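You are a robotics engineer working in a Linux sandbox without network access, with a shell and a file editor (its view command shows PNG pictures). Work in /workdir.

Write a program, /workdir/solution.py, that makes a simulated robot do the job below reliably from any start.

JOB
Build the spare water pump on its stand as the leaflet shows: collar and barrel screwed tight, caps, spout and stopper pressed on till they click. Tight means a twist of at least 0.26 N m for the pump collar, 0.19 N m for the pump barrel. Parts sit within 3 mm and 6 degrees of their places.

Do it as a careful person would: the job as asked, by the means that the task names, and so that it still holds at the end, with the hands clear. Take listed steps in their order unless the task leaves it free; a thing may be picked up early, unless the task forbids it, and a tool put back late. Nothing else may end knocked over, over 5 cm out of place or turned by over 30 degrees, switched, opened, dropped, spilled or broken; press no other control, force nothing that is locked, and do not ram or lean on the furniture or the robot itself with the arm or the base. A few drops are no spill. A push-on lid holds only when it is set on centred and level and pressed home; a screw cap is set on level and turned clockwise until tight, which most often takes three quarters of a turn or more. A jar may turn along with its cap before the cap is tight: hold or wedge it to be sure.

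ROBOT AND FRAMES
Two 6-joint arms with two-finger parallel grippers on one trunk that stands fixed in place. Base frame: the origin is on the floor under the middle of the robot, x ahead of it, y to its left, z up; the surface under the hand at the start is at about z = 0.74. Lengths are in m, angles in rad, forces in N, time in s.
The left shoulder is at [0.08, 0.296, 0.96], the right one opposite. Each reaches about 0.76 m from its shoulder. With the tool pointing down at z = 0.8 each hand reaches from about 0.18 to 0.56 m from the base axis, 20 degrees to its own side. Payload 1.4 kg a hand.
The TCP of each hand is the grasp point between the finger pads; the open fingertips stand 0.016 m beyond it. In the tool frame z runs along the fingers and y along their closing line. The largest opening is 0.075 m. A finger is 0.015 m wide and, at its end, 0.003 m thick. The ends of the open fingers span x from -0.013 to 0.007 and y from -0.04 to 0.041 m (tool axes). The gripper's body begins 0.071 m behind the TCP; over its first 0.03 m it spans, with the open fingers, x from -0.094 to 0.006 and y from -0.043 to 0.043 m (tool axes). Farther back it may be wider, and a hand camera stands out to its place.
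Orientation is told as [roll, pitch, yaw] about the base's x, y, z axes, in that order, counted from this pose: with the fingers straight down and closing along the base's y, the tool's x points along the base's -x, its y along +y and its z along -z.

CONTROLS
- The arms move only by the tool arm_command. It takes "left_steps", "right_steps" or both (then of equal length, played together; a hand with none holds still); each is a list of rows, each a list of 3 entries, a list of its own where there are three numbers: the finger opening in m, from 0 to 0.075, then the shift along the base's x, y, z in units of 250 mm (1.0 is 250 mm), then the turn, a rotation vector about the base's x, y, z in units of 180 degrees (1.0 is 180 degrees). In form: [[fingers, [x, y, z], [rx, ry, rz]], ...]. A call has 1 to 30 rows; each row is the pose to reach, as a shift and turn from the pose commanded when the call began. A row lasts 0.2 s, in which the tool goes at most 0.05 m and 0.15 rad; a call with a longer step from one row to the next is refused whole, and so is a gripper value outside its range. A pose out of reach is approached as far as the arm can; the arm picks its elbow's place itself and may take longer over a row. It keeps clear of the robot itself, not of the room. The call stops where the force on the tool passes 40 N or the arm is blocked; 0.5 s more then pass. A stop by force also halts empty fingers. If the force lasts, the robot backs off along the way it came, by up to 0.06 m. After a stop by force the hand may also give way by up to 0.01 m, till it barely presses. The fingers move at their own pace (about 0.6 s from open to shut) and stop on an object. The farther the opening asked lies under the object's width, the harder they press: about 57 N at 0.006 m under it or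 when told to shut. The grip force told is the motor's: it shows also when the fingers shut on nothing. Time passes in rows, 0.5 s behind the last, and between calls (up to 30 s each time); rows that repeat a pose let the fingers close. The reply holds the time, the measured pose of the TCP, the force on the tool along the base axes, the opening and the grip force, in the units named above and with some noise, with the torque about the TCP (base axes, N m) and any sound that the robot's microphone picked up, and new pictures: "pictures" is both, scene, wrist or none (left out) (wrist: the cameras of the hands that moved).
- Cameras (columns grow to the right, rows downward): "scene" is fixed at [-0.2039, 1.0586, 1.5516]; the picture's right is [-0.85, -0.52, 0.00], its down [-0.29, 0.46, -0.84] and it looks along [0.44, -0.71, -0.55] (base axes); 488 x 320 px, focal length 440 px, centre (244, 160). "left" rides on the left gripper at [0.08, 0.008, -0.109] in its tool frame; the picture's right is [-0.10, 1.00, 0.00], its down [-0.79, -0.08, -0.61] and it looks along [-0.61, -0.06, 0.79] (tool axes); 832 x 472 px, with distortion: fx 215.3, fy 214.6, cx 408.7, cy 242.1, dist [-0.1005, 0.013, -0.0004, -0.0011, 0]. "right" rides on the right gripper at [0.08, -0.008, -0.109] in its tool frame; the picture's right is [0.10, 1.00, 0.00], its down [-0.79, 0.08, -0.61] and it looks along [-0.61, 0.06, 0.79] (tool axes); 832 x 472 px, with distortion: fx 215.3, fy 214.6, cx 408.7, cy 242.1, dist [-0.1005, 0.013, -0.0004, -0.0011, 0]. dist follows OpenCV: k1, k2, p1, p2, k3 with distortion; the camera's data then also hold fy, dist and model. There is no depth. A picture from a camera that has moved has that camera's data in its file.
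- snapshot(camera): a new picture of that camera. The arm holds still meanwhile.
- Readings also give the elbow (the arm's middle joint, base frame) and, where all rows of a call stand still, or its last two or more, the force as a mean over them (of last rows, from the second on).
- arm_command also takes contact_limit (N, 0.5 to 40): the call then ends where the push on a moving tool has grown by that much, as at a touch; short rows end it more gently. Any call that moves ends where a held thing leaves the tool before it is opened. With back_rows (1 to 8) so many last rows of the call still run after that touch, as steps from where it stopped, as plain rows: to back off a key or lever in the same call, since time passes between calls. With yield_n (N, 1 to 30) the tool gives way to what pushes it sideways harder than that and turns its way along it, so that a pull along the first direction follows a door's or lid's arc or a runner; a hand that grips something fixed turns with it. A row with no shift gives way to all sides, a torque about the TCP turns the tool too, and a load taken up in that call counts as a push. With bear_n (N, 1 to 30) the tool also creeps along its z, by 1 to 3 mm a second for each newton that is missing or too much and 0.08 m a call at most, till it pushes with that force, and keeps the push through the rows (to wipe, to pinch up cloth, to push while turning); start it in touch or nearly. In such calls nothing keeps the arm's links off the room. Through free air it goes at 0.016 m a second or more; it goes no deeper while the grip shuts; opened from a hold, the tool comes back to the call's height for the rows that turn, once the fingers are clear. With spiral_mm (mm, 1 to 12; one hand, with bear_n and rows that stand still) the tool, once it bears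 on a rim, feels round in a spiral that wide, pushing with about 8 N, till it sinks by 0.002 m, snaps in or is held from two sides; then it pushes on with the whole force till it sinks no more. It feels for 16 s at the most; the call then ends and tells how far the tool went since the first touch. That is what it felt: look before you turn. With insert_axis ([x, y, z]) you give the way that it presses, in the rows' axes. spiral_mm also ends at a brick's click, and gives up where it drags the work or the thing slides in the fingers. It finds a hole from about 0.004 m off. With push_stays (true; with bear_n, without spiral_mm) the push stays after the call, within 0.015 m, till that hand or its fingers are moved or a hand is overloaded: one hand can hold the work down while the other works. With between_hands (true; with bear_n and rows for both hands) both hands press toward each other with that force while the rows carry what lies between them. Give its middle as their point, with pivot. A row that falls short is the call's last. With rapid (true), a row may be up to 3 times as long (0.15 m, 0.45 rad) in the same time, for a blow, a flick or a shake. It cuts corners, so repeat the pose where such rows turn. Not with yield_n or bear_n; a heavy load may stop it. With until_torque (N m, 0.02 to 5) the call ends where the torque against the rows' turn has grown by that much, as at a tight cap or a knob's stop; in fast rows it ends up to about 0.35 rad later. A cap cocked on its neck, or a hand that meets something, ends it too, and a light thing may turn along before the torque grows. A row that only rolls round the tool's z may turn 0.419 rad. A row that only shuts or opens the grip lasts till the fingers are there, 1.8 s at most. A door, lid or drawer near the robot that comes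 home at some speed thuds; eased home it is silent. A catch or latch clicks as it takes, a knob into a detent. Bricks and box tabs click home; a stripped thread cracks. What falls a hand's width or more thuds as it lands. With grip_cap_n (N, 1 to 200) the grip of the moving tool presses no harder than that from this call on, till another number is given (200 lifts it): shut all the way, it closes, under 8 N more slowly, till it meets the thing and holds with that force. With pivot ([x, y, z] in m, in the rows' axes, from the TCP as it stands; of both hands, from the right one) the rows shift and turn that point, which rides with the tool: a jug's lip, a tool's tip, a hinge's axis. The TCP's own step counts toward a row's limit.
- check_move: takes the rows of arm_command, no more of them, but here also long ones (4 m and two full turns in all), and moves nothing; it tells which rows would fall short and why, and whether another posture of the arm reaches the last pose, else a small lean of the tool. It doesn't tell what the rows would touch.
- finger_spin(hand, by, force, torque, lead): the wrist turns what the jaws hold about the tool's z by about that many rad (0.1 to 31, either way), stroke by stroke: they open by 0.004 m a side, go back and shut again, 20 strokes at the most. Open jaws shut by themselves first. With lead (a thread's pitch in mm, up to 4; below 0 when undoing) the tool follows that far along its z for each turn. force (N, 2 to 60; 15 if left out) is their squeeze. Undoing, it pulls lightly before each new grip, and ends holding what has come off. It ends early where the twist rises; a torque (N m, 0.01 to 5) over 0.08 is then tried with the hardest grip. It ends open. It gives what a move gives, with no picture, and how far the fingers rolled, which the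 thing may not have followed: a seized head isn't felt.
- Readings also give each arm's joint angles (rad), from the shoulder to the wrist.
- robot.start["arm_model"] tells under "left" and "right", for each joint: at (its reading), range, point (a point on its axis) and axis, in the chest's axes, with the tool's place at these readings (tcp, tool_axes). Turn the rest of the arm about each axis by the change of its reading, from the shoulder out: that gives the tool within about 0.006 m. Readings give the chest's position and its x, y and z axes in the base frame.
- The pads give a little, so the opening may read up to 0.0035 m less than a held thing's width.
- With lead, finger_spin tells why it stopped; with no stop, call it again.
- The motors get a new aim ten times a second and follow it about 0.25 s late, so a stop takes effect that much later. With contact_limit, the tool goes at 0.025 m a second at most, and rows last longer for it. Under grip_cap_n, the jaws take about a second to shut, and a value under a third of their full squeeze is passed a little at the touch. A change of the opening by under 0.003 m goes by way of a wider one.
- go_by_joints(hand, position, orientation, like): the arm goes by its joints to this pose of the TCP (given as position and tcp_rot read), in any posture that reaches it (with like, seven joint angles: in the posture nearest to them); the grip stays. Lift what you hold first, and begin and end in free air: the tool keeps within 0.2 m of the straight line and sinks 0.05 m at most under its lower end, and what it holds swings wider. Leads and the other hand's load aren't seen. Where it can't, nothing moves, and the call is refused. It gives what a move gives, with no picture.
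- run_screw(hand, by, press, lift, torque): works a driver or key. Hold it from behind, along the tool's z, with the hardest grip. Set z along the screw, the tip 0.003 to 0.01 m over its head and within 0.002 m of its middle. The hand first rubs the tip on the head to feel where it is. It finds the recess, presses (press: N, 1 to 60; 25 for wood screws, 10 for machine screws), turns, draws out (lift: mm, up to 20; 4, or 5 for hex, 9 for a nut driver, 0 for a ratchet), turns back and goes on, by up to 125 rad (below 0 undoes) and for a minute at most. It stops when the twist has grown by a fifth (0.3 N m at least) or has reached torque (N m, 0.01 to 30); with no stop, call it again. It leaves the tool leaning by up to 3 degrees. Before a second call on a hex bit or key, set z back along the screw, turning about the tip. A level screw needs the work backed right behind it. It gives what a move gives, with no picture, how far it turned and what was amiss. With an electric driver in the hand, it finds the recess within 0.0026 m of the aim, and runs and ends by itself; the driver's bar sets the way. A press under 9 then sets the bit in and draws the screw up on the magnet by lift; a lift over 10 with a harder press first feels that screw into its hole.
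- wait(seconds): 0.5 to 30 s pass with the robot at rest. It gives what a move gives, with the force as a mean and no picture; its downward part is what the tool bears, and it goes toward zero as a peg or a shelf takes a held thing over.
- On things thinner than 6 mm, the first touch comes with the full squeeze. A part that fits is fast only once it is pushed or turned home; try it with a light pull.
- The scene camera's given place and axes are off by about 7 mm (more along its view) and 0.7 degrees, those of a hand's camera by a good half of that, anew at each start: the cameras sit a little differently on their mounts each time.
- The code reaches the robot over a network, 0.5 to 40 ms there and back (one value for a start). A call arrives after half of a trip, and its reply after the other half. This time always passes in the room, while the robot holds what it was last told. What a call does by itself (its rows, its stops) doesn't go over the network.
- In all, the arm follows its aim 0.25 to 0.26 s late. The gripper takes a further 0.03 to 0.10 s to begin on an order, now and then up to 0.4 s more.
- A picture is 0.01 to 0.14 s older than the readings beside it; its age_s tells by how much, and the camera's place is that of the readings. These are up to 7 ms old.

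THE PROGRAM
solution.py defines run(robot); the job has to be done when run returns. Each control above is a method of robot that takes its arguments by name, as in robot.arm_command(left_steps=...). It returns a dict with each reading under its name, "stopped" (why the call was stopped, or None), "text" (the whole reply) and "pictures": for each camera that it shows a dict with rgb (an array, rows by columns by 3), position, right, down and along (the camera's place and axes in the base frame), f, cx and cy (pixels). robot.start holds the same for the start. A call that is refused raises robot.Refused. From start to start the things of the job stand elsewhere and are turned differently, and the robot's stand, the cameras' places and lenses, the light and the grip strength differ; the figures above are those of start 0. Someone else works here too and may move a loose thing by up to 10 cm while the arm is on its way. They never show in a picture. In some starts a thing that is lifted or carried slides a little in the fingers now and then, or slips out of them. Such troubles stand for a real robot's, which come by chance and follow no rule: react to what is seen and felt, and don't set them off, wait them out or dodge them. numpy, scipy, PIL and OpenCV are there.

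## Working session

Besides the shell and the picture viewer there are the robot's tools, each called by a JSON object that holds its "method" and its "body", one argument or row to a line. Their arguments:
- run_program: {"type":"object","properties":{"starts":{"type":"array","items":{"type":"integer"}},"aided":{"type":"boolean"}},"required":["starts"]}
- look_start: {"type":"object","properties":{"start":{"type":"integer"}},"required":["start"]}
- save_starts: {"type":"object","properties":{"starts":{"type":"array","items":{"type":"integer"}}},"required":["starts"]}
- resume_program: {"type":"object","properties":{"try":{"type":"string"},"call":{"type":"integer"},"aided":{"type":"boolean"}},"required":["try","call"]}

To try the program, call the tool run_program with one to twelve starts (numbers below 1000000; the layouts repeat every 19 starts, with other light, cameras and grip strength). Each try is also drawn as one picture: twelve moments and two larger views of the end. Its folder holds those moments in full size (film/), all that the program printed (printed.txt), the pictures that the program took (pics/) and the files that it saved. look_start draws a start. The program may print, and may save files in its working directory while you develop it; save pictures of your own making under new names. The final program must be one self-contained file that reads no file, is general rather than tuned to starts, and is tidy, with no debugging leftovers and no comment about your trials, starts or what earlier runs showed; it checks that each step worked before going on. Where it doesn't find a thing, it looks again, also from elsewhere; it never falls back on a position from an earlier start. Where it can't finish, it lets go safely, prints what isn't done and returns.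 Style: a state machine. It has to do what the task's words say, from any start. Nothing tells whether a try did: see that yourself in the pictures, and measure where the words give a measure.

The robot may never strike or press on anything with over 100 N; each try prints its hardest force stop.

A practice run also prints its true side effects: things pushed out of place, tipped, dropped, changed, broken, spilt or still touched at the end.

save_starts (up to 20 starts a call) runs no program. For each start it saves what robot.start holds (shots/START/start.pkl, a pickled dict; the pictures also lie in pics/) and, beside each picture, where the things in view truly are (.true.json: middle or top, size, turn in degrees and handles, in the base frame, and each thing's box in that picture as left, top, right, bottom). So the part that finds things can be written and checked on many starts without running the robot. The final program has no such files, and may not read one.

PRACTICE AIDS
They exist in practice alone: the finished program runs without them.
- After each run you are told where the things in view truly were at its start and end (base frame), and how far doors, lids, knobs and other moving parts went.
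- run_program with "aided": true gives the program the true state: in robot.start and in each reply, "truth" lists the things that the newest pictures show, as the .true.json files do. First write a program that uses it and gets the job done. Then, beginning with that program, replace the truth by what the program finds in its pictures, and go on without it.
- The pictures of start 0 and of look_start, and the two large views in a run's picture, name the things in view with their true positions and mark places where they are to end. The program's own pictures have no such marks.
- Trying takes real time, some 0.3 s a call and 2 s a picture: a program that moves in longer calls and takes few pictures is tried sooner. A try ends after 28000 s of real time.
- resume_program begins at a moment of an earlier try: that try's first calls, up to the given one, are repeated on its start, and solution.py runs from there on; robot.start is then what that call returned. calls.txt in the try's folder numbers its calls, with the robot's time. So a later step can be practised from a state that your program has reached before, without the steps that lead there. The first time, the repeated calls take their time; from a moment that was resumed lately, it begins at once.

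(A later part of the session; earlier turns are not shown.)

```bash
cd /workdir; ls; wc -l src/*; ls dev; cat dev/build.sh dev/traced.sh dev/ed.py
```

```text
ck
dev
old
pics
runs
shots
solution.py
src
start0
tab.py
v
ver
   229 src/10_geometry.py
   116 src/20_parts.py
   397 src/30_vision.py
   242 src/35_search.py
   116 src/40_arm.py
   388 src/50_hand.py
   454 src/60_plan.py
   417 src/70_job.py
  2359 total
__pycache__
basic.py
build.sh
cal1.pkl
cal1.py
cal2.pkl
cal2.py
cal3.py
calib.pkl
cam.py
dev_solution.py
dry.py
dump.py
e34.py
e35.py
e36.py
e37.py
ed.py
fin.py
fing.pkl
fitter.py
half.py
id1.py
id2.py
kin.py
lab.py
mk.py
par.sh
plot.py
replay.py
rl.py
shapefit.py
shapes.py
t1.py
t10.py
t11.py
t12.py
t13.py
t14.py
t15.py
t16.py
t17.py
t18.py
t19.py
t2.py
t20.py
t21.py
t22.py
t23.py
t24.py
t25.py
t3.py
t30.py
t31.py
t32.py
t33.py
t34.py
t35.py
t36.py
t37.py
t38.py
t39.py
t4.py
t40.py
t41.py
t42.py
t43.py
t44.py
t45.py
t46.py
t47.py
t48.py
t49.py
t5.py
t50.py
t51.py
t52.py
t53.py
t54.py
t55.py
t56.py
t57.py
t58.py
t59.py
t6.py
t60.py
t61.py
t62.py
t63.py
t64.py
t65.py
t66.py
t67.py
t68.py
t69.py
t7.py
t70.py
t71.py
t72.py
t73.py
t74.py
t75.py
t76.py
t8.py
t9.py
tp.sh
trace_.py
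traced.sh
truth.py
views0.pkl
#!/bin/bash
cd /workdir; cat src/*.py > solution.py; python -c "import ast;ast.parse(open('solution.py').read())"; wc -l solution.py
#!/bin/bash
# self-contained program with the tracing tap appended
cd /workdir; { cat src/*.py; echo; echo "import sys,time,pickle"; grep '^NAMES=' dev/lab.py; tail -n +2 dev/trace_.py; echo "def run(robot): traced(robot)"; } > solution.py
python -c "import solution"; mkdir -p ver/$1; cp src/*.py ver/$1/
import glob
def sub(p,a,b,n=1):
    p=glob.glob(f'/workdir/src/{p}*.py')[0]; s=open(p).read(); assert s.count(a)>=1,(p,a); assert n!=1 or s.count(a)==1,('ambiguous',p,a); open(p,'w').write(s.replace(a,b))
def between(p,a,b,new):
    p=glob.glob(f'/workdir/src/{p}*.py')[0]; s=open(p).read(); i=s.index(a); j=s.index(b,i) if b else len(s); open(p,'w').write(s[:i]+new+s[j:])
```

```bash
cd /workdir; cat src/10_geometry* src/20_parts*
```

```text
import copy
import functools
import heapq
import itertools
import os
import re
from collections import Counter, namedtuple

for _name in ("OMP_NUM_THREADS", "OPENBLAS_NUM_THREADS"):
    os.environ.setdefault(_name, "1")

import cv2
import numpy as np
from scipy.spatial import ConvexHull, cKDTree

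MM = 0.001
DEG = np.pi / 180
UP = np.array([0.0, 0.0, 1.0])


# ---------------------------------------------------------------- poses

def turn(w):
    return cv2.Rodrigues(np.asarray(w, float))[0]


def rotvec(R):
    w = np.array([R[2, 1] - R[1, 2], R[0, 2] - R[2, 0], R[1, 0] - R[0, 1]]) / 2
    sine, cosine = np.linalg.norm(w), (np.trace(R) - 1) / 2
    if cosine < -0.99:
        return cv2.Rodrigues(np.ascontiguousarray(R))[0].ravel()
    return w * np.arctan2(sine, cosine) / max(sine, 1e-12)


def pose(R=None, t=(0, 0, 0)):
    T = np.eye(4)
    if R is not None:
        T[:3, :3] = R
    T[:3, 3] = t
    return T


def shift(x=0.0, y=0.0, z=0.0):
    return pose(t=(x, y, z))


def lifted(T, height):
    return shift(z=height) @ T


def inverse(T):
    return pose(T[:3, :3].T, -T[:3, :3].T @ T[:3, 3])


def carry(T, points):
    return np.asarray(points, float) @ T[:3, :3].T + T[:3, 3]


def about(point, w):
    """The motion that turns by the rotation vector w about a point."""
    R = turn(w)
    return pose(R, point - R @ point)


def unit(v):
    return v / np.maximum(np.linalg.norm(v, axis=-1, keepdims=True), 1e-12)


def swing(a, b):
    """The shortest rotation vector that takes direction a to direction b."""
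    w = np.cross(a, b)
    return unit(w) * np.arctan2(np.linalg.norm(w), np.dot(a, b))


def wrap(angle):
    return (angle + np.pi) % (2 * np.pi) - np.pi


def heading(v):
    return np.arctan2(v[1], v[0])


def tilt(T):
    return np.arccos(np.clip(T[2, 2], -1, 1))


def adjoint(T):
    """Takes a small motion (shift, turn) in the frame T to the base frame."""
    A = np.zeros((6, 6))
    A[:3, :3] = A[3:, 3:] = T[:3, :3]
    A[:3, 3:] = np.cross(T[:3, 3], T[:3, :3].T).T
    return A


def grid(xs, ys, z=0.0):
    return np.stack(np.meshgrid(xs, ys, [z], indexing="ij"), -1)[:, :, 0]


def ramp(value, zero, one):
    return np.clip((value - zero) / (one - zero), 0, 1)


def hand_axes(yaw, pitch=0.0, roll=0.0):
    """Tool axes in the robot's roll, pitch and yaw; a negative pitch points the fingers ahead."""
    return turn([0, 0, yaw]) @ turn([0, pitch, 0]) @ turn([roll, 0, 0]) @ np.diag([-1.0, 1, -1])


# ---------------------------------------------------------------- solids

class Lathe:
    """A turned solid. The profile (r, z in mm) runs outward along the foot, up, and back in."""

    def __init__(self, profile, place=None, rims=True, tint=None):
        self.corners = np.array(profile, float) * MM
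        self.sides = np.roll(self.corners, -1, 0) - self.corners
        self.normals = unit(self.sides[:, ::-1] * [1, -1])
        self.place = np.eye(4) if place is None else place
        self.rims, self.tint = rims, tint
        r, z = self.corners.T
        self.hull = carry(self.place, [(x * r.max(), y * r.max(), h) for x in (-1, 1) for y in (-1, 1)
                                       for h in (z.min(), z.max())])

    def skin(self, step):
        """Points all over the surface that doesn't face the axis."""
        rings = np.vstack([corner + np.linspace(0, 1, int(np.linalg.norm(side) / step) + 2)[:, None] * side
                           for corner, side, normal in zip(self.corners, self.sides, self.normals) if normal[0] > -0.5])
        return carry(self.place, [(r * np.cos(a), r * np.sin(a), z) for r, z in np.unique(rings.round(6), axis=0)
                                  for a in np.linspace(0, 2 * np.pi, 4 * int(1.6 * r / step + 2), endpoint=False)])

    def contour(self, eye, step):
        """Points, tangents and outward directions of the edges seen from eye, unhidden or not."""
        eye = carry(inverse(self.place), eye)
        reach, bearing = np.hypot(eye[0], eye[1]) + 1e-9, heading(eye)
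        found = [np.zeros((0, 7))]
        for i, (r, z) in enumerate(self.corners):
            before, after = self.normals[i - 1], self.normals[i]
            bend = np.arctan2(before[0] * after[1] - before[1] * after[0], before @ after)
            if self.rims and r > 0.1 * MM and bend > 0.05:
                a = np.linspace(0, 2 * np.pi, max(12, int(2 * np.pi * r / step)), endpoint=False)
                seen = [n[0] * (reach * np.cos(a - bearing) - r) + n[1] * (eye[2] - z) > 0
                        for n in (before, after)]
                crease = seen[0] & seen[1] & (bend > 1.2) & (before[0] + after[0] < 0)
                out = before + after
                rows = np.column_stack([a, r + 0 * a, z + 0 * a, 0 * a, 0 * a, out[0] + 0 * a,
                                        np.where(crease, 0, out[1])])
                found.append(rows[(seen[0] != seen[1]) | crease])
            count = int(round(np.linalg.norm(self.sides[i]) / step))
            if after[0] > 0.1 and count:
                cosine = (after[0] * r + after[1] * (z - eye[2])) / (after[0] * reach)
                if abs(cosine) < 1:
                    line = self.corners[i] + (np.arange(count)[:, None] + 0.5) / count * self.sides[i]
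                    for a in (bearing + np.arccos(cosine), bearing - np.arccos(cosine)):
                        found.append(np.column_stack([np.full(count, a), line,
                                                      np.tile([*self.sides[i], *after], (count, 1))]))
        rows = np.vstack(found)
        radial = np.column_stack([np.cos(rows[:, 0]), np.sin(rows[:, 0]), 0 * rows[:, 0]])
        points, along, out = (radial * rows[:, k:k + 1] + UP * rows[:, k + 1:k + 2] for k in (1, 3, 5))
        along = np.where(along.any(1)[:, None], unit(along), np.cross(UP, radial))
        R = self.place[:3, :3]
        return carry(self.place, points), along @ R.T, out @ R.T

    def hit(self, start, way):
        """How far each ray goes before it meets the surface."""
        p, d = carry(inverse(self.place), start), way @ self.place[:3, :3]
        dd, pd, pp = ((u[:, :2] * v[:, :2]).sum(1)[:, None] for u, v in ((d, d), (p, d), (p, p)))
        (r, z), (dr, dz) = self.corners.T, self.sides.T
        with np.errstate(all="ignore"):
            level = (z - p[:, 2:]) / d[:, 2:]
            radius = np.sqrt(dd * level ** 2 + 2 * pd * level + pp)
            hits = [np.where((dz == 0) & ((radius - r) * (radius - r - dr) < 0), level, np.inf)]
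            u, w = r + dr / dz * (p[:, 2:] - z), dr / dz * d[:, 2:]
            a, b = dd - w * w, pd - u * w
            root = np.sqrt(b * b - a * (pp - u * u))
            for t in ((-b - root) / a, (-b + root) / a):
                share = (p[:, 2:] + t * d[:, 2:] - z) / dz
                hits.append(np.where((share > 0) & (share < 1) & (r + dr / 2 > 0), t, np.inf))
        hits = np.hstack(hits)
        return np.where(hits > 0.6 * MM, hits, np.inf).min(1)


class Block:
    """A convex solid given by its corners in mm. If lengthwise, its cuts across z make no outline."""

    def __init__(self, corners, tint=None, spacing=1, lengthwise=False):
        self.hull = np.array(corners, float) * MM
        hull = ConvexHull(self.hull)
        self.planes, self.tint, self.spacing = hull.equations, tint, spacing
        self.triangles = self.hull[hull.simplices]
        self.edges = [(np.delete(hull.simplices[i], k), i, j) for i, row in enumerate(hull.neighbors)
                      for k, j in enumerate(row) if i < j]
        if lengthwise:
            self.edges = [edge for edge in self.edges if np.ptp(self.hull[edge[0], 2]) or self.hull[edge[0][0], 2] > 0]

    def skin(self, step):
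        points = []
        for triangle in self.triangles:
            lengths = np.linalg.norm(triangle - np.roll(triangle, 1, 0), axis=1)
            a, b, c = np.roll(triangle, 2 - lengths.argmax(), 0)
            u, v = np.meshgrid(*[np.linspace(0, 1, int(np.linalg.norm(end - a) / step / self.spacing) + 2)
                                 for end in (b, c)])
            points.append(a + u[u + v < 1.001, None] * (b - a) + v[u + v < 1.001, None] * (c - a))
        return np.unique(np.vstack(points).round(3), axis=0)

    def contour(self, eye, step):
        seen = self.planes[:, :3] @ eye + self.planes[:, 3] > 0
        found = [np.zeros((0, 9))]
        for ends, i, j in self.edges:
            a, b = self.hull[ends]
            count = int(np.linalg.norm(b - a) / step / self.spacing)
            if seen[i] != seen[j] and count:
                line = a + (np.arange(count)[:, None] + 0.5) / count * (b - a)
                out = self.planes[i, :3] + self.planes[j, :3]
                found.append(np.hstack([line, np.tile([*unit(b - a), *out], (count, 1))]))
        return np.split(np.vstack(found), 3, axis=1)

    def hit(self, start, way):
        outside, rate = start @ self.planes[:, :3].T + self.planes[:, 3], way @ self.planes[:, :3].T
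        t = -outside / np.where(np.abs(rate) < 1e-9, 1e-9, rate)
        enter = np.where(rate <= -1e-9, t, 0).max(1)
        leave = np.where(rate > -1e-9, t, np.inf).min(1)
        return np.where(leave > enter + 0.6 * MM, enter, np.inf)


def pipe(path, radius):
    """Short cylinders along a path (mm)."""
    path = np.array(path, float)
    return [Lathe([(0, 0), (radius, 0), (radius, length), (0, length)],
                  pose(turn(swing(UP, unit(b - a))), a * MM), rims=False)
            for a, b in zip(path, path[1:]) for length in [np.linalg.norm(b - a)]]


# ---------------------------------------------------------------- the kit

TABLE, BOARD_TOP = 0.740, 0.749
LIGHT, DARK, BLUE = (0.33, 0.33, 0.33), (-0.33, -0.33, -0.33), (-0.7, 0.0, 0.8)
SPOUT_SOCKET, VENT_SOCKET = shift(0, -39.5 * MM, 13.6 * MM), shift(0, 37.8 * MM, 13.6 * MM)

# A finger's cuts across the tool's z: z, back edge, inner face, outer face.
FINGER = ((15.9, -5, 0.3, 2.7), (-12, -32.3, 0.7, 7.8), (-36, -59.2, 1.5, 17.5), (-50, -78, 1.5, 24))


def cup(radius, height, hole=0.0, floor=0.0, chamfer=1.2):
    """A round part with a chamfered top, and a hole that goes down to `floor`."""
    inside = [(hole, height), (hole, floor), (0, floor)] if hole else [(0, height)]
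    outside = [(0, 0), (radius, 0), (radius, height - chamfer), (radius - chamfer, height)]
    return [(hole, 0)] + outside[1:] + inside[:1] if hole and not floor else outside + inside


def spout_solids():
    """The spout stands on its plug and points along -y."""
    bend = [(9.7 * np.cos(a), 49 + 9.7 * np.sin(a)) for a in np.linspace(0, np.pi / 2, 4)]
    path = [(0, 0, 27)] + [(0, y - 9.7, z) for y, z in bend] + [(0, -60.6 - y, z) for y, z in bend[::-1]]
    return pipe(path + [(0, -70.3, 44)], 5.1) + [
        Lathe([(0, 0), (5, 0), (5, 13.3), (8, 13.3), (8, 27), (0, 27)]),
        Lathe([(0, 30.5), (6.5, 30.5), (6.5, 44), (0, 44)], shift(0, -70.3 * MM), tint=BLUE)]


def box(x, y, z, **options):
    return Block([(i, j, k) for i in x for j in y for k in z], **options)


@functools.lru_cache(64)
def finger_solids(gap, levels=FINGER[:3]):
    """Both fingers in the tool's frame."""
    return [Block([(x, side * (gap / 2 / MM + y), z) for z, back, inner, outer in pair
                   for x, y in ((6, inner), (6, outer), (back, inner), (back + 0.6 * (outer - 2.7), 0.86 * outer))],
                  lengthwise=True)
            for side in (1, -1) for pair in zip(levels, levels[1:])]


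@functools.lru_cache(64)
def hand_solids(gap):
    """What lies behind the fingers: their roots, the rack, the gripper's body, the wrist and the camera."""
    width = max(46, gap / 2 / MM + 26)
    return finger_solids(gap, FINGER[2:]) + [
        box((-84, 6), (-width, width), (-72, -50)), box((-94, 6), (-43, 43), (-102, -71)),
        box((-76, -12), (-32, 32), (-190, -102)),
        Block([(x, y, z) for x, z in ((99, -95), (113, -114), (80, -145), (58, -122)) for y in (-30, 30)]),
        box((-12, 65), (-20, 20), (-135, -100))]


@functools.lru_cache(16)
def hand_skin(gap):
    return np.vstack([solid.skin(12 * MM) for solid in finger_solids(gap) + hand_solids(gap)])


PLATFORM = [box((-80, 157), (-440, 440), (810, 858))]
BOARD_SIZE, PLATE = np.array([409.5, 159.0]) * MM, np.array([69.6, 59.3, 11]) * MM
BOARD = [box((-409.5, 409.5), (-159, 159), (-0.4, 0), spacing=2)]
HOLDERS = [Lathe(cup(radius, height), shift(x * MM, y * MM))
           for x, y, radius, height in ((-330.5, 90.1, 13, 30), (320.6, -29.3, 9, 11.5),
                                        (240.3, 0.2, 10.6, 16.4), (240.3, -70, 8, 30))]
NEIGHBOUR = (0.48, 0.2)    # in the board's frame; beyond this corner the bench holds other equipment
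SPOUT_HOLDER = shift(240.3 * MM, 0.2 * MM, 3 * MM)
LEAFLET = [Block([(x, y, z) for x in (-210.5, 210.5) for y, z in ((-96.3, 4), (54.8, 265.4), (96.3, 4))], spacing=2.5)]

# Redness and blueness against the board; the other parts are white or grey.
HUES = {"stand": (-0.17, 0.28), "seal": (0.67, -0.7), "pin": (1.11, -0.08), "plunger": (-0.49, 0.51),
        "valve cap": (-0.53, -0.34), "push cap": (-0.17, 0.45), "stopper": (0.28, -0.97)}
SHAPES = {
    "stand": ([Lathe([(19, 11), (24, 11), (24, 63.1), (30.2, 63.1), (30.2, 66.1), (24.1, 66.1), (24.1, 89), (23, 90), (19, 90)]),
               box((-69.6, 69.6), (-59.3, 59.3), (0, 11), tint=DARK, spacing=1.5)], (-0.5, 0.1, 0.7)),
    "seal": ([Lathe([(12.7, 0), (18, 0), (18, 8.8), (23.7, 8.8), (23.7, 10.8), (12.7, 10.8)])], (0.8, 0.0, -0.7)),
    "tube": ([Lathe([(0, 0), (7.6, 0), (7.6, 70), (13.6, 70), (13.6, 73.5), (10.6, 73.5), (10.6, 83.5), (7.3, 83.5), (7.3, 74), (0, 74)])], LIGHT),
    "pin": ([Lathe(cup(6.5, 18, chamfer=1.2))], (0.9, -0.5, -0.4)),
    "spring": ([Lathe(cup(16, 34, 14.4, chamfer=0.4))], LIGHT),
    "bellows": ([Lathe([(18, 0), (20.1, 0), (20.1, 37.9), (18.3, 39.7), (0, 39.7), (0, 37), (18, 37)])], LIGHT),
    "plunger": ([Lathe([(20.5, 0), (23.5, 0), (23.5, 8.8), (16.8, 8.8), (16.8, 39.2), (16.2, 39.8), (0, 39.8), (0, 6.5), (20.5, 6.5)])], BLUE),
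    "collar": ([Lathe([(25, 0), (28.5, 0), (28.5, 19.5), (27.7, 20.3), (23.8, 20.3), (23.8, 28.9), (23.2, 29.5), (20.9, 29.5), (20.9, 19.4), (8.1, 19.4), (8.1, 16.4), (25, 16.4)]),
                Lathe(cup(8.5, 20, 5.4, 2, 0.5), SPOUT_SOCKET), Lathe(cup(6.9, 20, 3.8, 2, 0.5), VENT_SOCKET)], LIGHT),
    "valve cap": ([Lathe([(11, 0), (13.4, 0), (13.4, 21.9), (12.4, 22.9), (2.2, 22.9), (2.2, 19), (11, 19)])], (-0.7, 0.9, -0.2)),
    "barrel": ([Lathe([(25, 0), (27.6, 0), (27.6, 48.5), (26.1, 50), (17.4, 50), (17.4, 46.5), (25, 46.5)])], LIGHT),
    "push cap": ([Lathe([(17.2, 0), (21.5, 0), (21.5, 13), (18, 16.6), (0, 16.6), (0, 10), (17.2, 10)])], (-0.6, -0.4, 1.0)),
    "spout": (spout_solids(), LIGHT),
    "stopper": ([Lathe([(0, 0), (3.3, 0), (3.3, 8.7), (6.8, 8.7), (6.8, 22.2), (5, 24), (0, 24)])], (0.5, 0.4, -0.9)),
}
RAGGED = {"spring": (0.8, 0.1), "bellows": (0.15, 0.04)}    # coils and folds have no sharp outline


class Step(namedtuple("Step", "name joint host seat mouth grip width early slack")):
    """One step of the leaflet. Heights are those of the part's foot over the stand's foot.

    The part goes onto its `host`, touches the pump first at `mouth` and ends at `seat`. The pads take it
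    `grip` over its foot, where it is `width` wide, and let it go `early` over its seat. Within `slack` of
    that height it is past every ledge that could hold it up."""


STEPS = {name: Step(name, joint, host, *np.array(sizes) * MM) for name, joint, host, *sizes in (
    ("stand", "stood", None, 0, 0, 81, 48.2, 0, 0),
    ("seal", "laid", "stand", 82, 90, 12, 47.4, 4, 2.5),
    ("collar", "screwed", "stand", 77, 93, 12, 57, 6, 5),
    ("tube", "laid", "collar", 27, 96.4, 82, 21.2, 0, 7),
    ("pin", "laid", "tube", 101, 110.5, 15, 13, 3, 4),
    ("valve cap", "pressed", "tube", 101, 119, 17, 26.8, 0, 6),
    ("spring", "laid", "valve cap", 97, 124, 29, 32.6, 0, 8),
    ("bellows", "laid", "collar", 97, 131.3, 31, 40.2, 0, 6),
    ("plunger", "laid", "bellows", 130, 136.7, 31, 33.6, 0, 4),
    ("barrel", "screwed", "collar", 97, 170, 38, 55.2, 6, 2.4),
    ("push cap", "pressed", "plunger", 160, 170, 9, 43, 0, 6),
    ("spout", "pressed", "collar", 98, 110.6, 41, 10.2, 0, 7),
    ("stopper", "pressed", "collar", 102, 110, 18, 13.6, 0, 5))}
SOCKETS = {"spout": SPOUT_SOCKET, "stopper": VENT_SOCKET}
LEDGED = ("tube", "stopper")    # these have a ledge close under the fingertips
SPOUT_BEND = np.array([0, -6, 57.5]) * MM
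PITCH, PAD = 3 * MM, 11 * MM
```

```bash
cd /workdir; cat src/30_vision*
```

```text
# ---------------------------------------------------------------- estimation

class Belief:
    """A Kalman filter over the poses of all frames and the errors of both arms."""

    def __init__(self):
        self.spread = np.zeros((0, 0))
        self.members = []

    def add(self, member, sigma):
        size = len(self.spread)
        member.belief, member.slot = self, slice(size, size + len(sigma))
        self.members.append(member)
        self.spread = np.pad(self.spread, (0, len(sigma)))
        self.forget(member, sigma)

    def forget(self, member, sigma):
        self.spread[member.slot, :] = self.spread[:, member.slot] = 0
        self.loosen(member, sigma)

    def loosen(self, member, sigma, pivot=None):
        """Doubt a member more; a frame's turns are about its origin, or about a pivot in it."""
        root = np.diag(sigma) if pivot is None else adjoint(pose(t=pivot)) * sigma
        self.spread[member.slot, member.slot] += root @ root.T

    def fade(self, frame, share, sigma):
        """Keep only a share of what is known about a small pose error that changes as things move."""
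        frame.local = pose(turn(share * rotvec(frame.local[:3, :3])), share * frame.local[:3, 3])
        self.spread[frame.slot, :] *= share
        self.spread[:, frame.slot] *= share
        self.loosen(frame, sigma * np.sqrt(1 - share ** 2))

    def nudge(self, step):
        for member in self.members:
            member.nudge(step[member.slot])

    def solve(self, information, pull, moved):
        """The total change of the state, given evidence taken after a change of `moved`."""
        system = np.eye(len(moved)) + information @ self.spread
        return self.spread @ np.linalg.solve(system, pull + information @ moved)

    def learn(self, information):
        spread = np.linalg.solve(np.eye(len(self.spread)) + self.spread @ information, self.spread)
        self.spread = (spread + spread.T) / 2

    def observe(self, rates, misses, sigma):
        """Take in measurements that differ from the belief by `misses`."""
        rates = rates / np.reshape(sigma, (-1, 1))
        self.nudge(self.solve(rates.T @ rates, rates.T @ (misses / sigma), np.zeros(len(self.spread))))
        self.learn(rates.T @ rates)


def doubt(across, along=None, lean=0.0, spin=0.0):
    """Standard deviations of a frame (mm, degrees): across and along its z, leaning, spinning."""
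    along = across if along is None else along
    return np.array([across * MM, across * MM, along * MM, lean * DEG, lean * DEG, spin * DEG])


class Frame:
    """A pose in the belief, relative to a parent frame or to the base."""

    def __init__(self, belief, parent=None, local=None, sigma=np.zeros(6)):
        self.parent, self.local = parent, np.eye(4) if local is None else local
        belief.add(self, sigma)

    def put(self, parent, local, sigma):
        self.parent, self.local = parent, local
        self.belief.forget(self, sigma)

    def attach(self, parent, sigma=np.zeros(6)):
        """Give the frame a new parent without moving it, and doubt its place a little more."""
        change = np.eye(len(self.belief.spread))
        change[self.slot] = adjoint(inverse(self.pose())) @ (self.rates() - parent.rates())
        self.belief.spread = change @ self.belief.spread @ change.T
        self.parent, self.local = parent, inverse(parent.pose()) @ self.pose()
        self.belief.loosen(self, sigma)

    def nudge(self, step):
        self.local = self.local @ pose(turn(step[3:]), step[:3])

    def pose(self):
        return self.parent.pose() @ self.local if self.parent else self.local

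    def place(self):
        return self.pose()[:3, 3]

    def frozen(self, parent):
        """A copy that stays where the frame is now, as seen from `parent`."""
        still = copy.copy(self)
        still.parent, still.local = parent, inverse(parent.pose()) @ self.pose()
        return still

    def rates(self):
        """How the frame moves in the base frame as the belief's state changes."""
        rates = self.parent.rates() if self.parent else np.zeros((6, len(self.belief.spread)))
        rates[:, self.slot] += adjoint(self.pose())
        return rates


class Camera(Frame):
    """The frame of a hand's camera."""

    board_colour = None


class Body(Frame):
    """A frame with a shape and a colour.

    Its outline is true to `blur` pixels and to a share `scaling` of its size, and matches by `least` or more."""

    def __init__(self, belief, name, solids, tint, parent=None, blur=0.15, scaling=0.0):
        super().__init__(belief, parent)
        self.name, self.tint, self.blur, self.scaling, self.known = name, tint, blur, scaling, False
        self.least = 0.14 if name == "stand" else 0.22
        self.shape(solids)

    def shape(self, solids):
        self.solids = solids
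        corners = np.vstack([solid.hull for solid in solids])
        self.middle = (corners.min(0) + corners.max(0)) / 2
        self.size = np.linalg.norm(corners - self.middle, axis=1).max()

    def skin(self):
        return np.vstack([solid.skin(5 * MM) for solid in self.solids])


class Part(Body):
    """A body that is handled. `rests` are its stable poses, upright first; `misses` are where it was looked for in vain."""

    def __init__(self, belief, name, parent):
        super().__init__(belief, name, *SHAPES[name], parent, *RAGGED.get(name, ()))
        self.round, self.misses = len(self.solids) == 1, []
        self.core = self.skin if name == "spout" else self.solids[0].skin(5 * MM)
        self.rests, self.radius = [np.eye(4)], self.core[self.core[:, 2] < self.core[:, 2].min() + MM, 0].max()
        centre, planes = self.core.mean(0), ConvexHull(self.core).equations
        heights = -(planes[:, :3] @ centre + planes[:, 3])
        stable = ((centre + planes[:, :3] * heights[:, None]) @ planes[:, :3].T + planes[:, 3]).max(1) < 1e-6
        stable &= (heights < 0.95 * np.linalg.norm(self.core - centre, axis=1).max()) & (name != "stand")
        for *down, offset in planes[stable][heights[stable].argsort()]:
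            down = np.array(down if name == "spout" else [np.hypot(*down[:2]), 0, down[2]])
            if all(down @ rest[2, :3] > -0.8 for rest in self.rests):
                rest = pose(turn(swing(down + [1e-6, 0, 0], -UP)), (0, 0, -offset))
                self.rests.append(pose(t=-carry(rest, self.middle) * [1, 1, 0]) @ rest)

    def put(self, parent, local, sigma):
        """As for any frame, but with the doubts told along the parent's axes."""
        super().put(parent, local, np.sqrt(sigma.reshape(2, 3) ** 2 @ local[:3, :3] ** 2).ravel())


# ---------------------------------------------------------------- pictures

SHIFTS = grid(*[np.linspace(-0.024, 0.024, 33)] * 2)


def camera_pose(picture):
    u, _, v = np.linalg.svd(np.column_stack([picture[key] for key in ("right", "down", "along")]))
    return pose(u @ v, picture["position"])


def sample(image, pixels):
    pixels = pixels.astype(np.float32)
    return np.float32(cv2.remap(image, pixels[..., 0], pixels[..., 1], cv2.INTER_CUBIC,
                                borderMode=cv2.BORDER_REPLICATE))


def hidden(eye, points, bodies):
    """Which points lie behind any of the bodies; the camera's own housing hides nothing."""
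    length, way = np.linalg.norm(eye - points, axis=1) - 0.045, unit(eye - points)
    behind = np.zeros(len(points), bool)
    for body in bodies:
        T = body.pose()
        offset = carry(T, body.middle) - points
        nearest = np.clip((offset * way).sum(1), 0, length)[:, None] * way
        near = (np.linalg.norm(offset - nearest, axis=1) < body.size) & ~behind
        if near.any():
            start, ray = carry(inverse(T), points[near]), way[near] @ T[:3, :3]
            behind[near] = np.min([solid.hit(start, ray) for solid in body.solids], axis=0) < length[near]
    return behind


class Outline:
    """Visible edge points of a body, of a `total` that it shows when nothing hides it.

    Each has a pixel, a normal and colour weights; edges of the opposite contrast count by `reverse`."""

    def __init__(self, points, pixels, normals, tints, reverse, total):
        self.points, self.pixels, self.normals = points, pixels, normals
        self.tints, self.reverse, self.total = tints, reverse, total

    def __len__(self):
        return len(self.points)


class View:
    """One picture and the frame of the camera that took it."""

    RANGE = 0.62

    def __init__(self, picture, camera):
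        self.image = np.ascontiguousarray(picture["rgb"])
        self.camera = camera
        self.focal = np.array([picture["f"], picture.get("fy", picture["f"])])
        self.centre = np.array([picture["cx"], picture["cy"]])
        self.lens = np.array(picture.get("dist", np.zeros(5)), float)

    def local_pixels(self, p):
        x, y = (p[..., k] / np.maximum(p[..., 2], MM) for k in (0, 1))
        k1, k2, p1, p2, _ = self.lens
        r2 = x * x + y * y
        k = 1 + k1 * r2 + k2 * r2 * r2
        return np.stack([x * k + 2 * p1 * x * y + p2 * (r2 + 2 * x * x),
                         y * k + p1 * (r2 + 2 * y * y) + 2 * p2 * x * y], -1) * self.focal + self.centre

    def pixels(self, points):
        return self.local_pixels(carry(inverse(self.camera.pose()), points))

    def covers(self, points, border=5):
        p = carry(inverse(self.camera.pose()), points)
        pixels = self.local_pixels(p)
        inside = ((pixels > border) & (pixels < np.array(self.image.shape[1::-1]) - 1 - border)).all(-1)
        return inside & (p[..., 2] > 0.4 * np.linalg.norm(p, axis=-1)) & (np.linalg.norm(p, axis=-1) < self.RANGE)

    def hidden(self, points, bodies):
        return hidden(self.camera.place(), points, bodies)

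    def shows(self, points, blockers):
        flat = points.reshape(-1, 3)
        seen = self.covers(flat)
        seen[seen] = ~self.hidden(flat[seen], blockers)
        return seen.reshape(points.shape[:-1])

    def outline(self, body, others=(), spacing=2.5):
        T, eye = body.pose(), self.camera.place()
        step = spacing * max(np.linalg.norm(carry(T, body.middle) - eye), 0.08) / self.focal[0]
        pieces = [solid.contour(carry(inverse(T), eye), step) for solid in body.solids]
        tints = np.vstack([np.tile(body.tint if solid.tint is None else solid.tint, (len(piece[0]), 1))
                           for solid, piece in zip(body.solids, pieces)])
        points, along, out = (np.vstack(column) @ T[:3, :3].T for column in zip(*pieces))
        points += T[:3, 3]
        keep = ~self.hidden(points, [body])
        total = keep.sum()
        keep &= self.covers(points) & (np.linalg.norm(np.cross(along, unit(eye - points)), axis=1) > 0.25)
        keep[keep] = ~self.hidden(points[keep], [other for other in others if other is not body])
        points, along, out = points[keep], along[keep], out[keep]
        pixels = self.pixels(points)
        normals = unit(self.pixels(points + 1e-4 * along) - pixels)[:, ::-1] * [1, -1]
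        normals *= np.sign(((self.pixels(points + 1e-4 * out) - pixels) * normals).sum(1))[:, None]
        aloft = body.tint == LIGHT and type(body.parent) is Frame    # then anything may be behind it
        return Outline(points, pixels, normals, tints[keep], 0.8 if aloft else 0.15, total)

    def edges(self, outline, reach):
        """For each outline point the offset (pixels) and strength of the likeliest edge along its normal."""
        steps = np.arange(-reach - 1, reach + 1.01, 0.5)
        across = steps[None, :, None] * outline.normals[:, None]
        sideways = outline.normals[:, ::-1] * [1, -1]
        colours = sum(sample(self.image, (outline.pixels + k * sideways)[:, None] + across) for k in (-1, 0, 1)) / 3
        level = (colours * outline.tints[:, None]).sum(2)
        fall = level[:, :-2] - level[:, 2:]
        fall = np.maximum(fall, -outline.reverse * fall)
        peak = (fall[:, 1:-1] >= fall[:, :-2]) & (fall[:, 1:-1] >= fall[:, 2:])
        merit = peak * np.sqrt(fall[:, 1:-1]) * np.exp(-0.5 * (steps[2:-2] / (0.8 * reach)) ** 2)
        best, rows = merit.argmax(1) + 1, np.arange(len(outline))
        a, b, c = (fall[rows, best + k] for k in (-1, 0, 1))
        offset = steps[1:-1][best] + np.clip(0.25 * (a - c) / np.minimum(a - 2 * b + c, -1e-6), -0.25, 0.25)
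        return offset, b * (merit.max(1) > 0)

    def matches(self, outline, reach, likeness=None):
        """How well the outline fits the picture (up to 1) for each shift of up to `reach` pixels.

        With an image of how like the body each pixel's colour is, only edges of that colour count."""
        pick = np.unique(np.linspace(0, len(outline) - 1, 120).astype(int))
        pixels = np.rint(outline.pixels[pick]).astype(int)
        corner, size = pixels.min(0) - reach - 3, np.ptp(pixels, axis=0) + 2 * reach + 7

        def patch(image):
            return cv2.GaussianBlur(cv2.getRectSubPix(image, size, corner + (size - 1) / 2, patchType=cv2.CV_32F),
                                    (0, 0), 0.8)

        def slope(tint):
            level, trust = patch(self.image) @ np.float32(tint), 1
            if likeness is not None:
                like = patch(likeness)
                level, trust = level + 0.1 * like, ramp(cv2.dilate(like, np.ones((5, 5))), -60, 130) ** (1 / 3)
            fall = np.stack([cv2.Sobel(level, -1, 1, 0), cv2.Sobel(level, -1, 0, 1)]) / -8
            return trust * fall / np.sqrt((fall ** 2).sum(0) + 3.0 ** 2)

        tints = list(map(tuple, outline.tints[pick].tolist()))
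        slopes, side = {tint: slope(tint) for tint in set(tints)}, 2 * reach + 1
        score = np.zeros((side, side), np.float32)
        for (u, v), normal, tint in zip(pixels - corner - reach, outline.normals[pick].tolist(), tints):
            across, down = slopes[tint][:, v:v + side, u:u + side]
            cosine = across * normal[0] + down * normal[1]
            cosine = np.maximum(cosine, -outline.reverse * cosine)
            score += cosine * cosine * cosine
        return score / len(pick)

    def drift(self, bodies, others):
        """The level shift at which some bodies together show clearly better than near their places, if there is one."""
        total, count = np.zeros(SHIFTS.shape[:2]), 0
        for body in bodies:
            outline = self.outline(body, others)
            if len(outline) > 12:
                middle = outline.points.mean(0)
                moves = self.pixels(middle + SHIFTS) - self.pixels(middle)
                reach = int(min(np.abs(moves).max(), 50)) + 2
                total += len(outline) * sample(cv2.dilate(self.matches(outline, reach), np.ones((3, 3))), moves + reach)
                count += len(outline)
        near = total[np.linalg.norm(SHIFTS, axis=2) < 3.2 * MM].max()
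        if count > 100 and total.max() > near + 0.08 * count:
            return SHIFTS[np.unravel_index(total.argmax(), total.shape)]
        return None

    def levers(self, points, directions):
        """Pixels that each point goes along its direction for a small motion in the base frame."""
        pixels = self.pixels(points)
        gain = np.stack([((self.pixels(points + 1e-6 * axis) - pixels) * directions).sum(1) / 1e-6
                         for axis in np.eye(3)], 1)
        return np.hstack([gain, np.cross(points, gain)])

    def relative_rates(self, body):
        return body.rates() - self.camera.rates()

    def clear(self, body, others):
        """Whether the body is near, well inside the picture and hardly hidden."""
        outline, sight = self.outline(body, others), carry(inverse(self.camera.pose()), body.place())
        return len(outline) > 0.7 * outline.total and np.linalg.norm(sight) < min(0.36, 1.6 * sight[2])

    def locate(self, body, others):
        """Move the belief to the body's outline, if that is where the belief allows; tells how well it shows."""
        outline = self.outline(body, others)
        if len(outline) < max(12, 0.2 * outline.total):
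            return None
        belief = body.belief
        rates = self.levers(np.tile(outline.points.mean(0), (2, 1)), np.eye(2)) @ self.relative_rates(body)
        spread = rates @ belief.spread @ rates.T + np.eye(2)
        reach = int(min(64, 3.5 * np.sqrt(spread.diagonal().max()) + 1))
        shifts = np.dstack(np.meshgrid(*[np.arange(-reach, reach + 1)] * 2))
        distance = (shifts @ np.linalg.inv(spread) * shifts).sum(2)
        score = self.matches(outline, reach)
        best = np.unravel_index((score - 0.008 * distance).argmax(), score.shape)
        if score[best] > body.least and reach > 6:
            belief.observe(rates, shifts[best], 1.5)
        return score[best]

    def choose(self, body, places, others, margin, least=0.0, reach=10):
        """Move the body to the one of some places in its parent's frame that shows clearly better than its own.

        Tells whether there was one."""
        places, scores, shares = [body.local] + places, [], []
        for body.local in places:
            outline = self.outline(body, others)
            shares.append(len(outline) / max(outline.total, 1))
            scores.append(self.matches(outline, reach).max() if len(outline) > 12 and shares[-1] > 0.2 else 0)
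        scores = scores * ramp(np.array(shares), 0, 0.9 * shares[0] + 0.01)
        better = scores[0] > 0 and scores.max() > max(least, scores[0] + margin)
        body.local = places[scores.argmax() if better else 0]
        return better

    def evidence(self, body, others, reach):
        """What the edges near the body's outline say: information, pull, and the share that agrees."""
        outline = self.outline(body, others)
        if len(outline) < 8:
            return 0, 0, 0.0
        offset, strength = self.edges(outline, reach)
        weight = np.minimum(strength / 15, 1) ** 2 / (1 + (offset / (0.3 * reach)) ** 2) ** 2 / max(0.5, reach - 4) ** 2
        middle = outline.points.mean(0)
        rates = adjoint(pose(t=-middle)) @ self.relative_rates(body)
        levers = np.column_stack([self.levers(outline.points, outline.normals) @ adjoint(pose(t=middle)),
                                  np.ones(len(outline))])
        information, pull = levers.T @ (levers * weight[:, None]), levers.T @ (weight * offset)
        # No outline is trusted beyond a slight shift, turn, scaling and swelling of all its edges.
        sight = middle - self.camera.place()
        blur = body.blur * np.linalg.norm(sight) / self.focal[0]
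        slack = np.diag([blur] * 3 + [max(0.1 * DEG, blur / body.size)] * 3 + [body.blur]) ** 2
        slack[:3, :3] += np.outer(sight, sight) * body.scaling ** 2
        damp = np.linalg.inv(np.eye(7) + information @ slack)
        agreed = np.mean((np.abs(offset) < 1) & (strength > 4))
        return rates.T @ (damp @ information)[:6, :6] @ rates, rates.T @ (damp @ pull)[:6], agreed

    def fit(self, bodies, others, reaches=(4, 3, 2.5, 2, 1.5)):
        """Bring the belief in line with the bodies' outlines; tells how much of each agrees."""
        belief = self.camera.belief
        moved, agreed = np.zeros(len(belief.spread)), {}
        for reach in reaches:
            information, pull = np.zeros_like(belief.spread), np.zeros_like(moved)
            for body in bodies:
                more, harder, agreed[body] = self.evidence(body, others, reach)
                if reach > 2 or agreed[body] > 0.35:
                    information, pull = information + more, pull + harder
            total = belief.solve(information, pull, moved)
            belief.nudge(total - moved)
            moved = total
        belief.learn(information)
        return agreed
```

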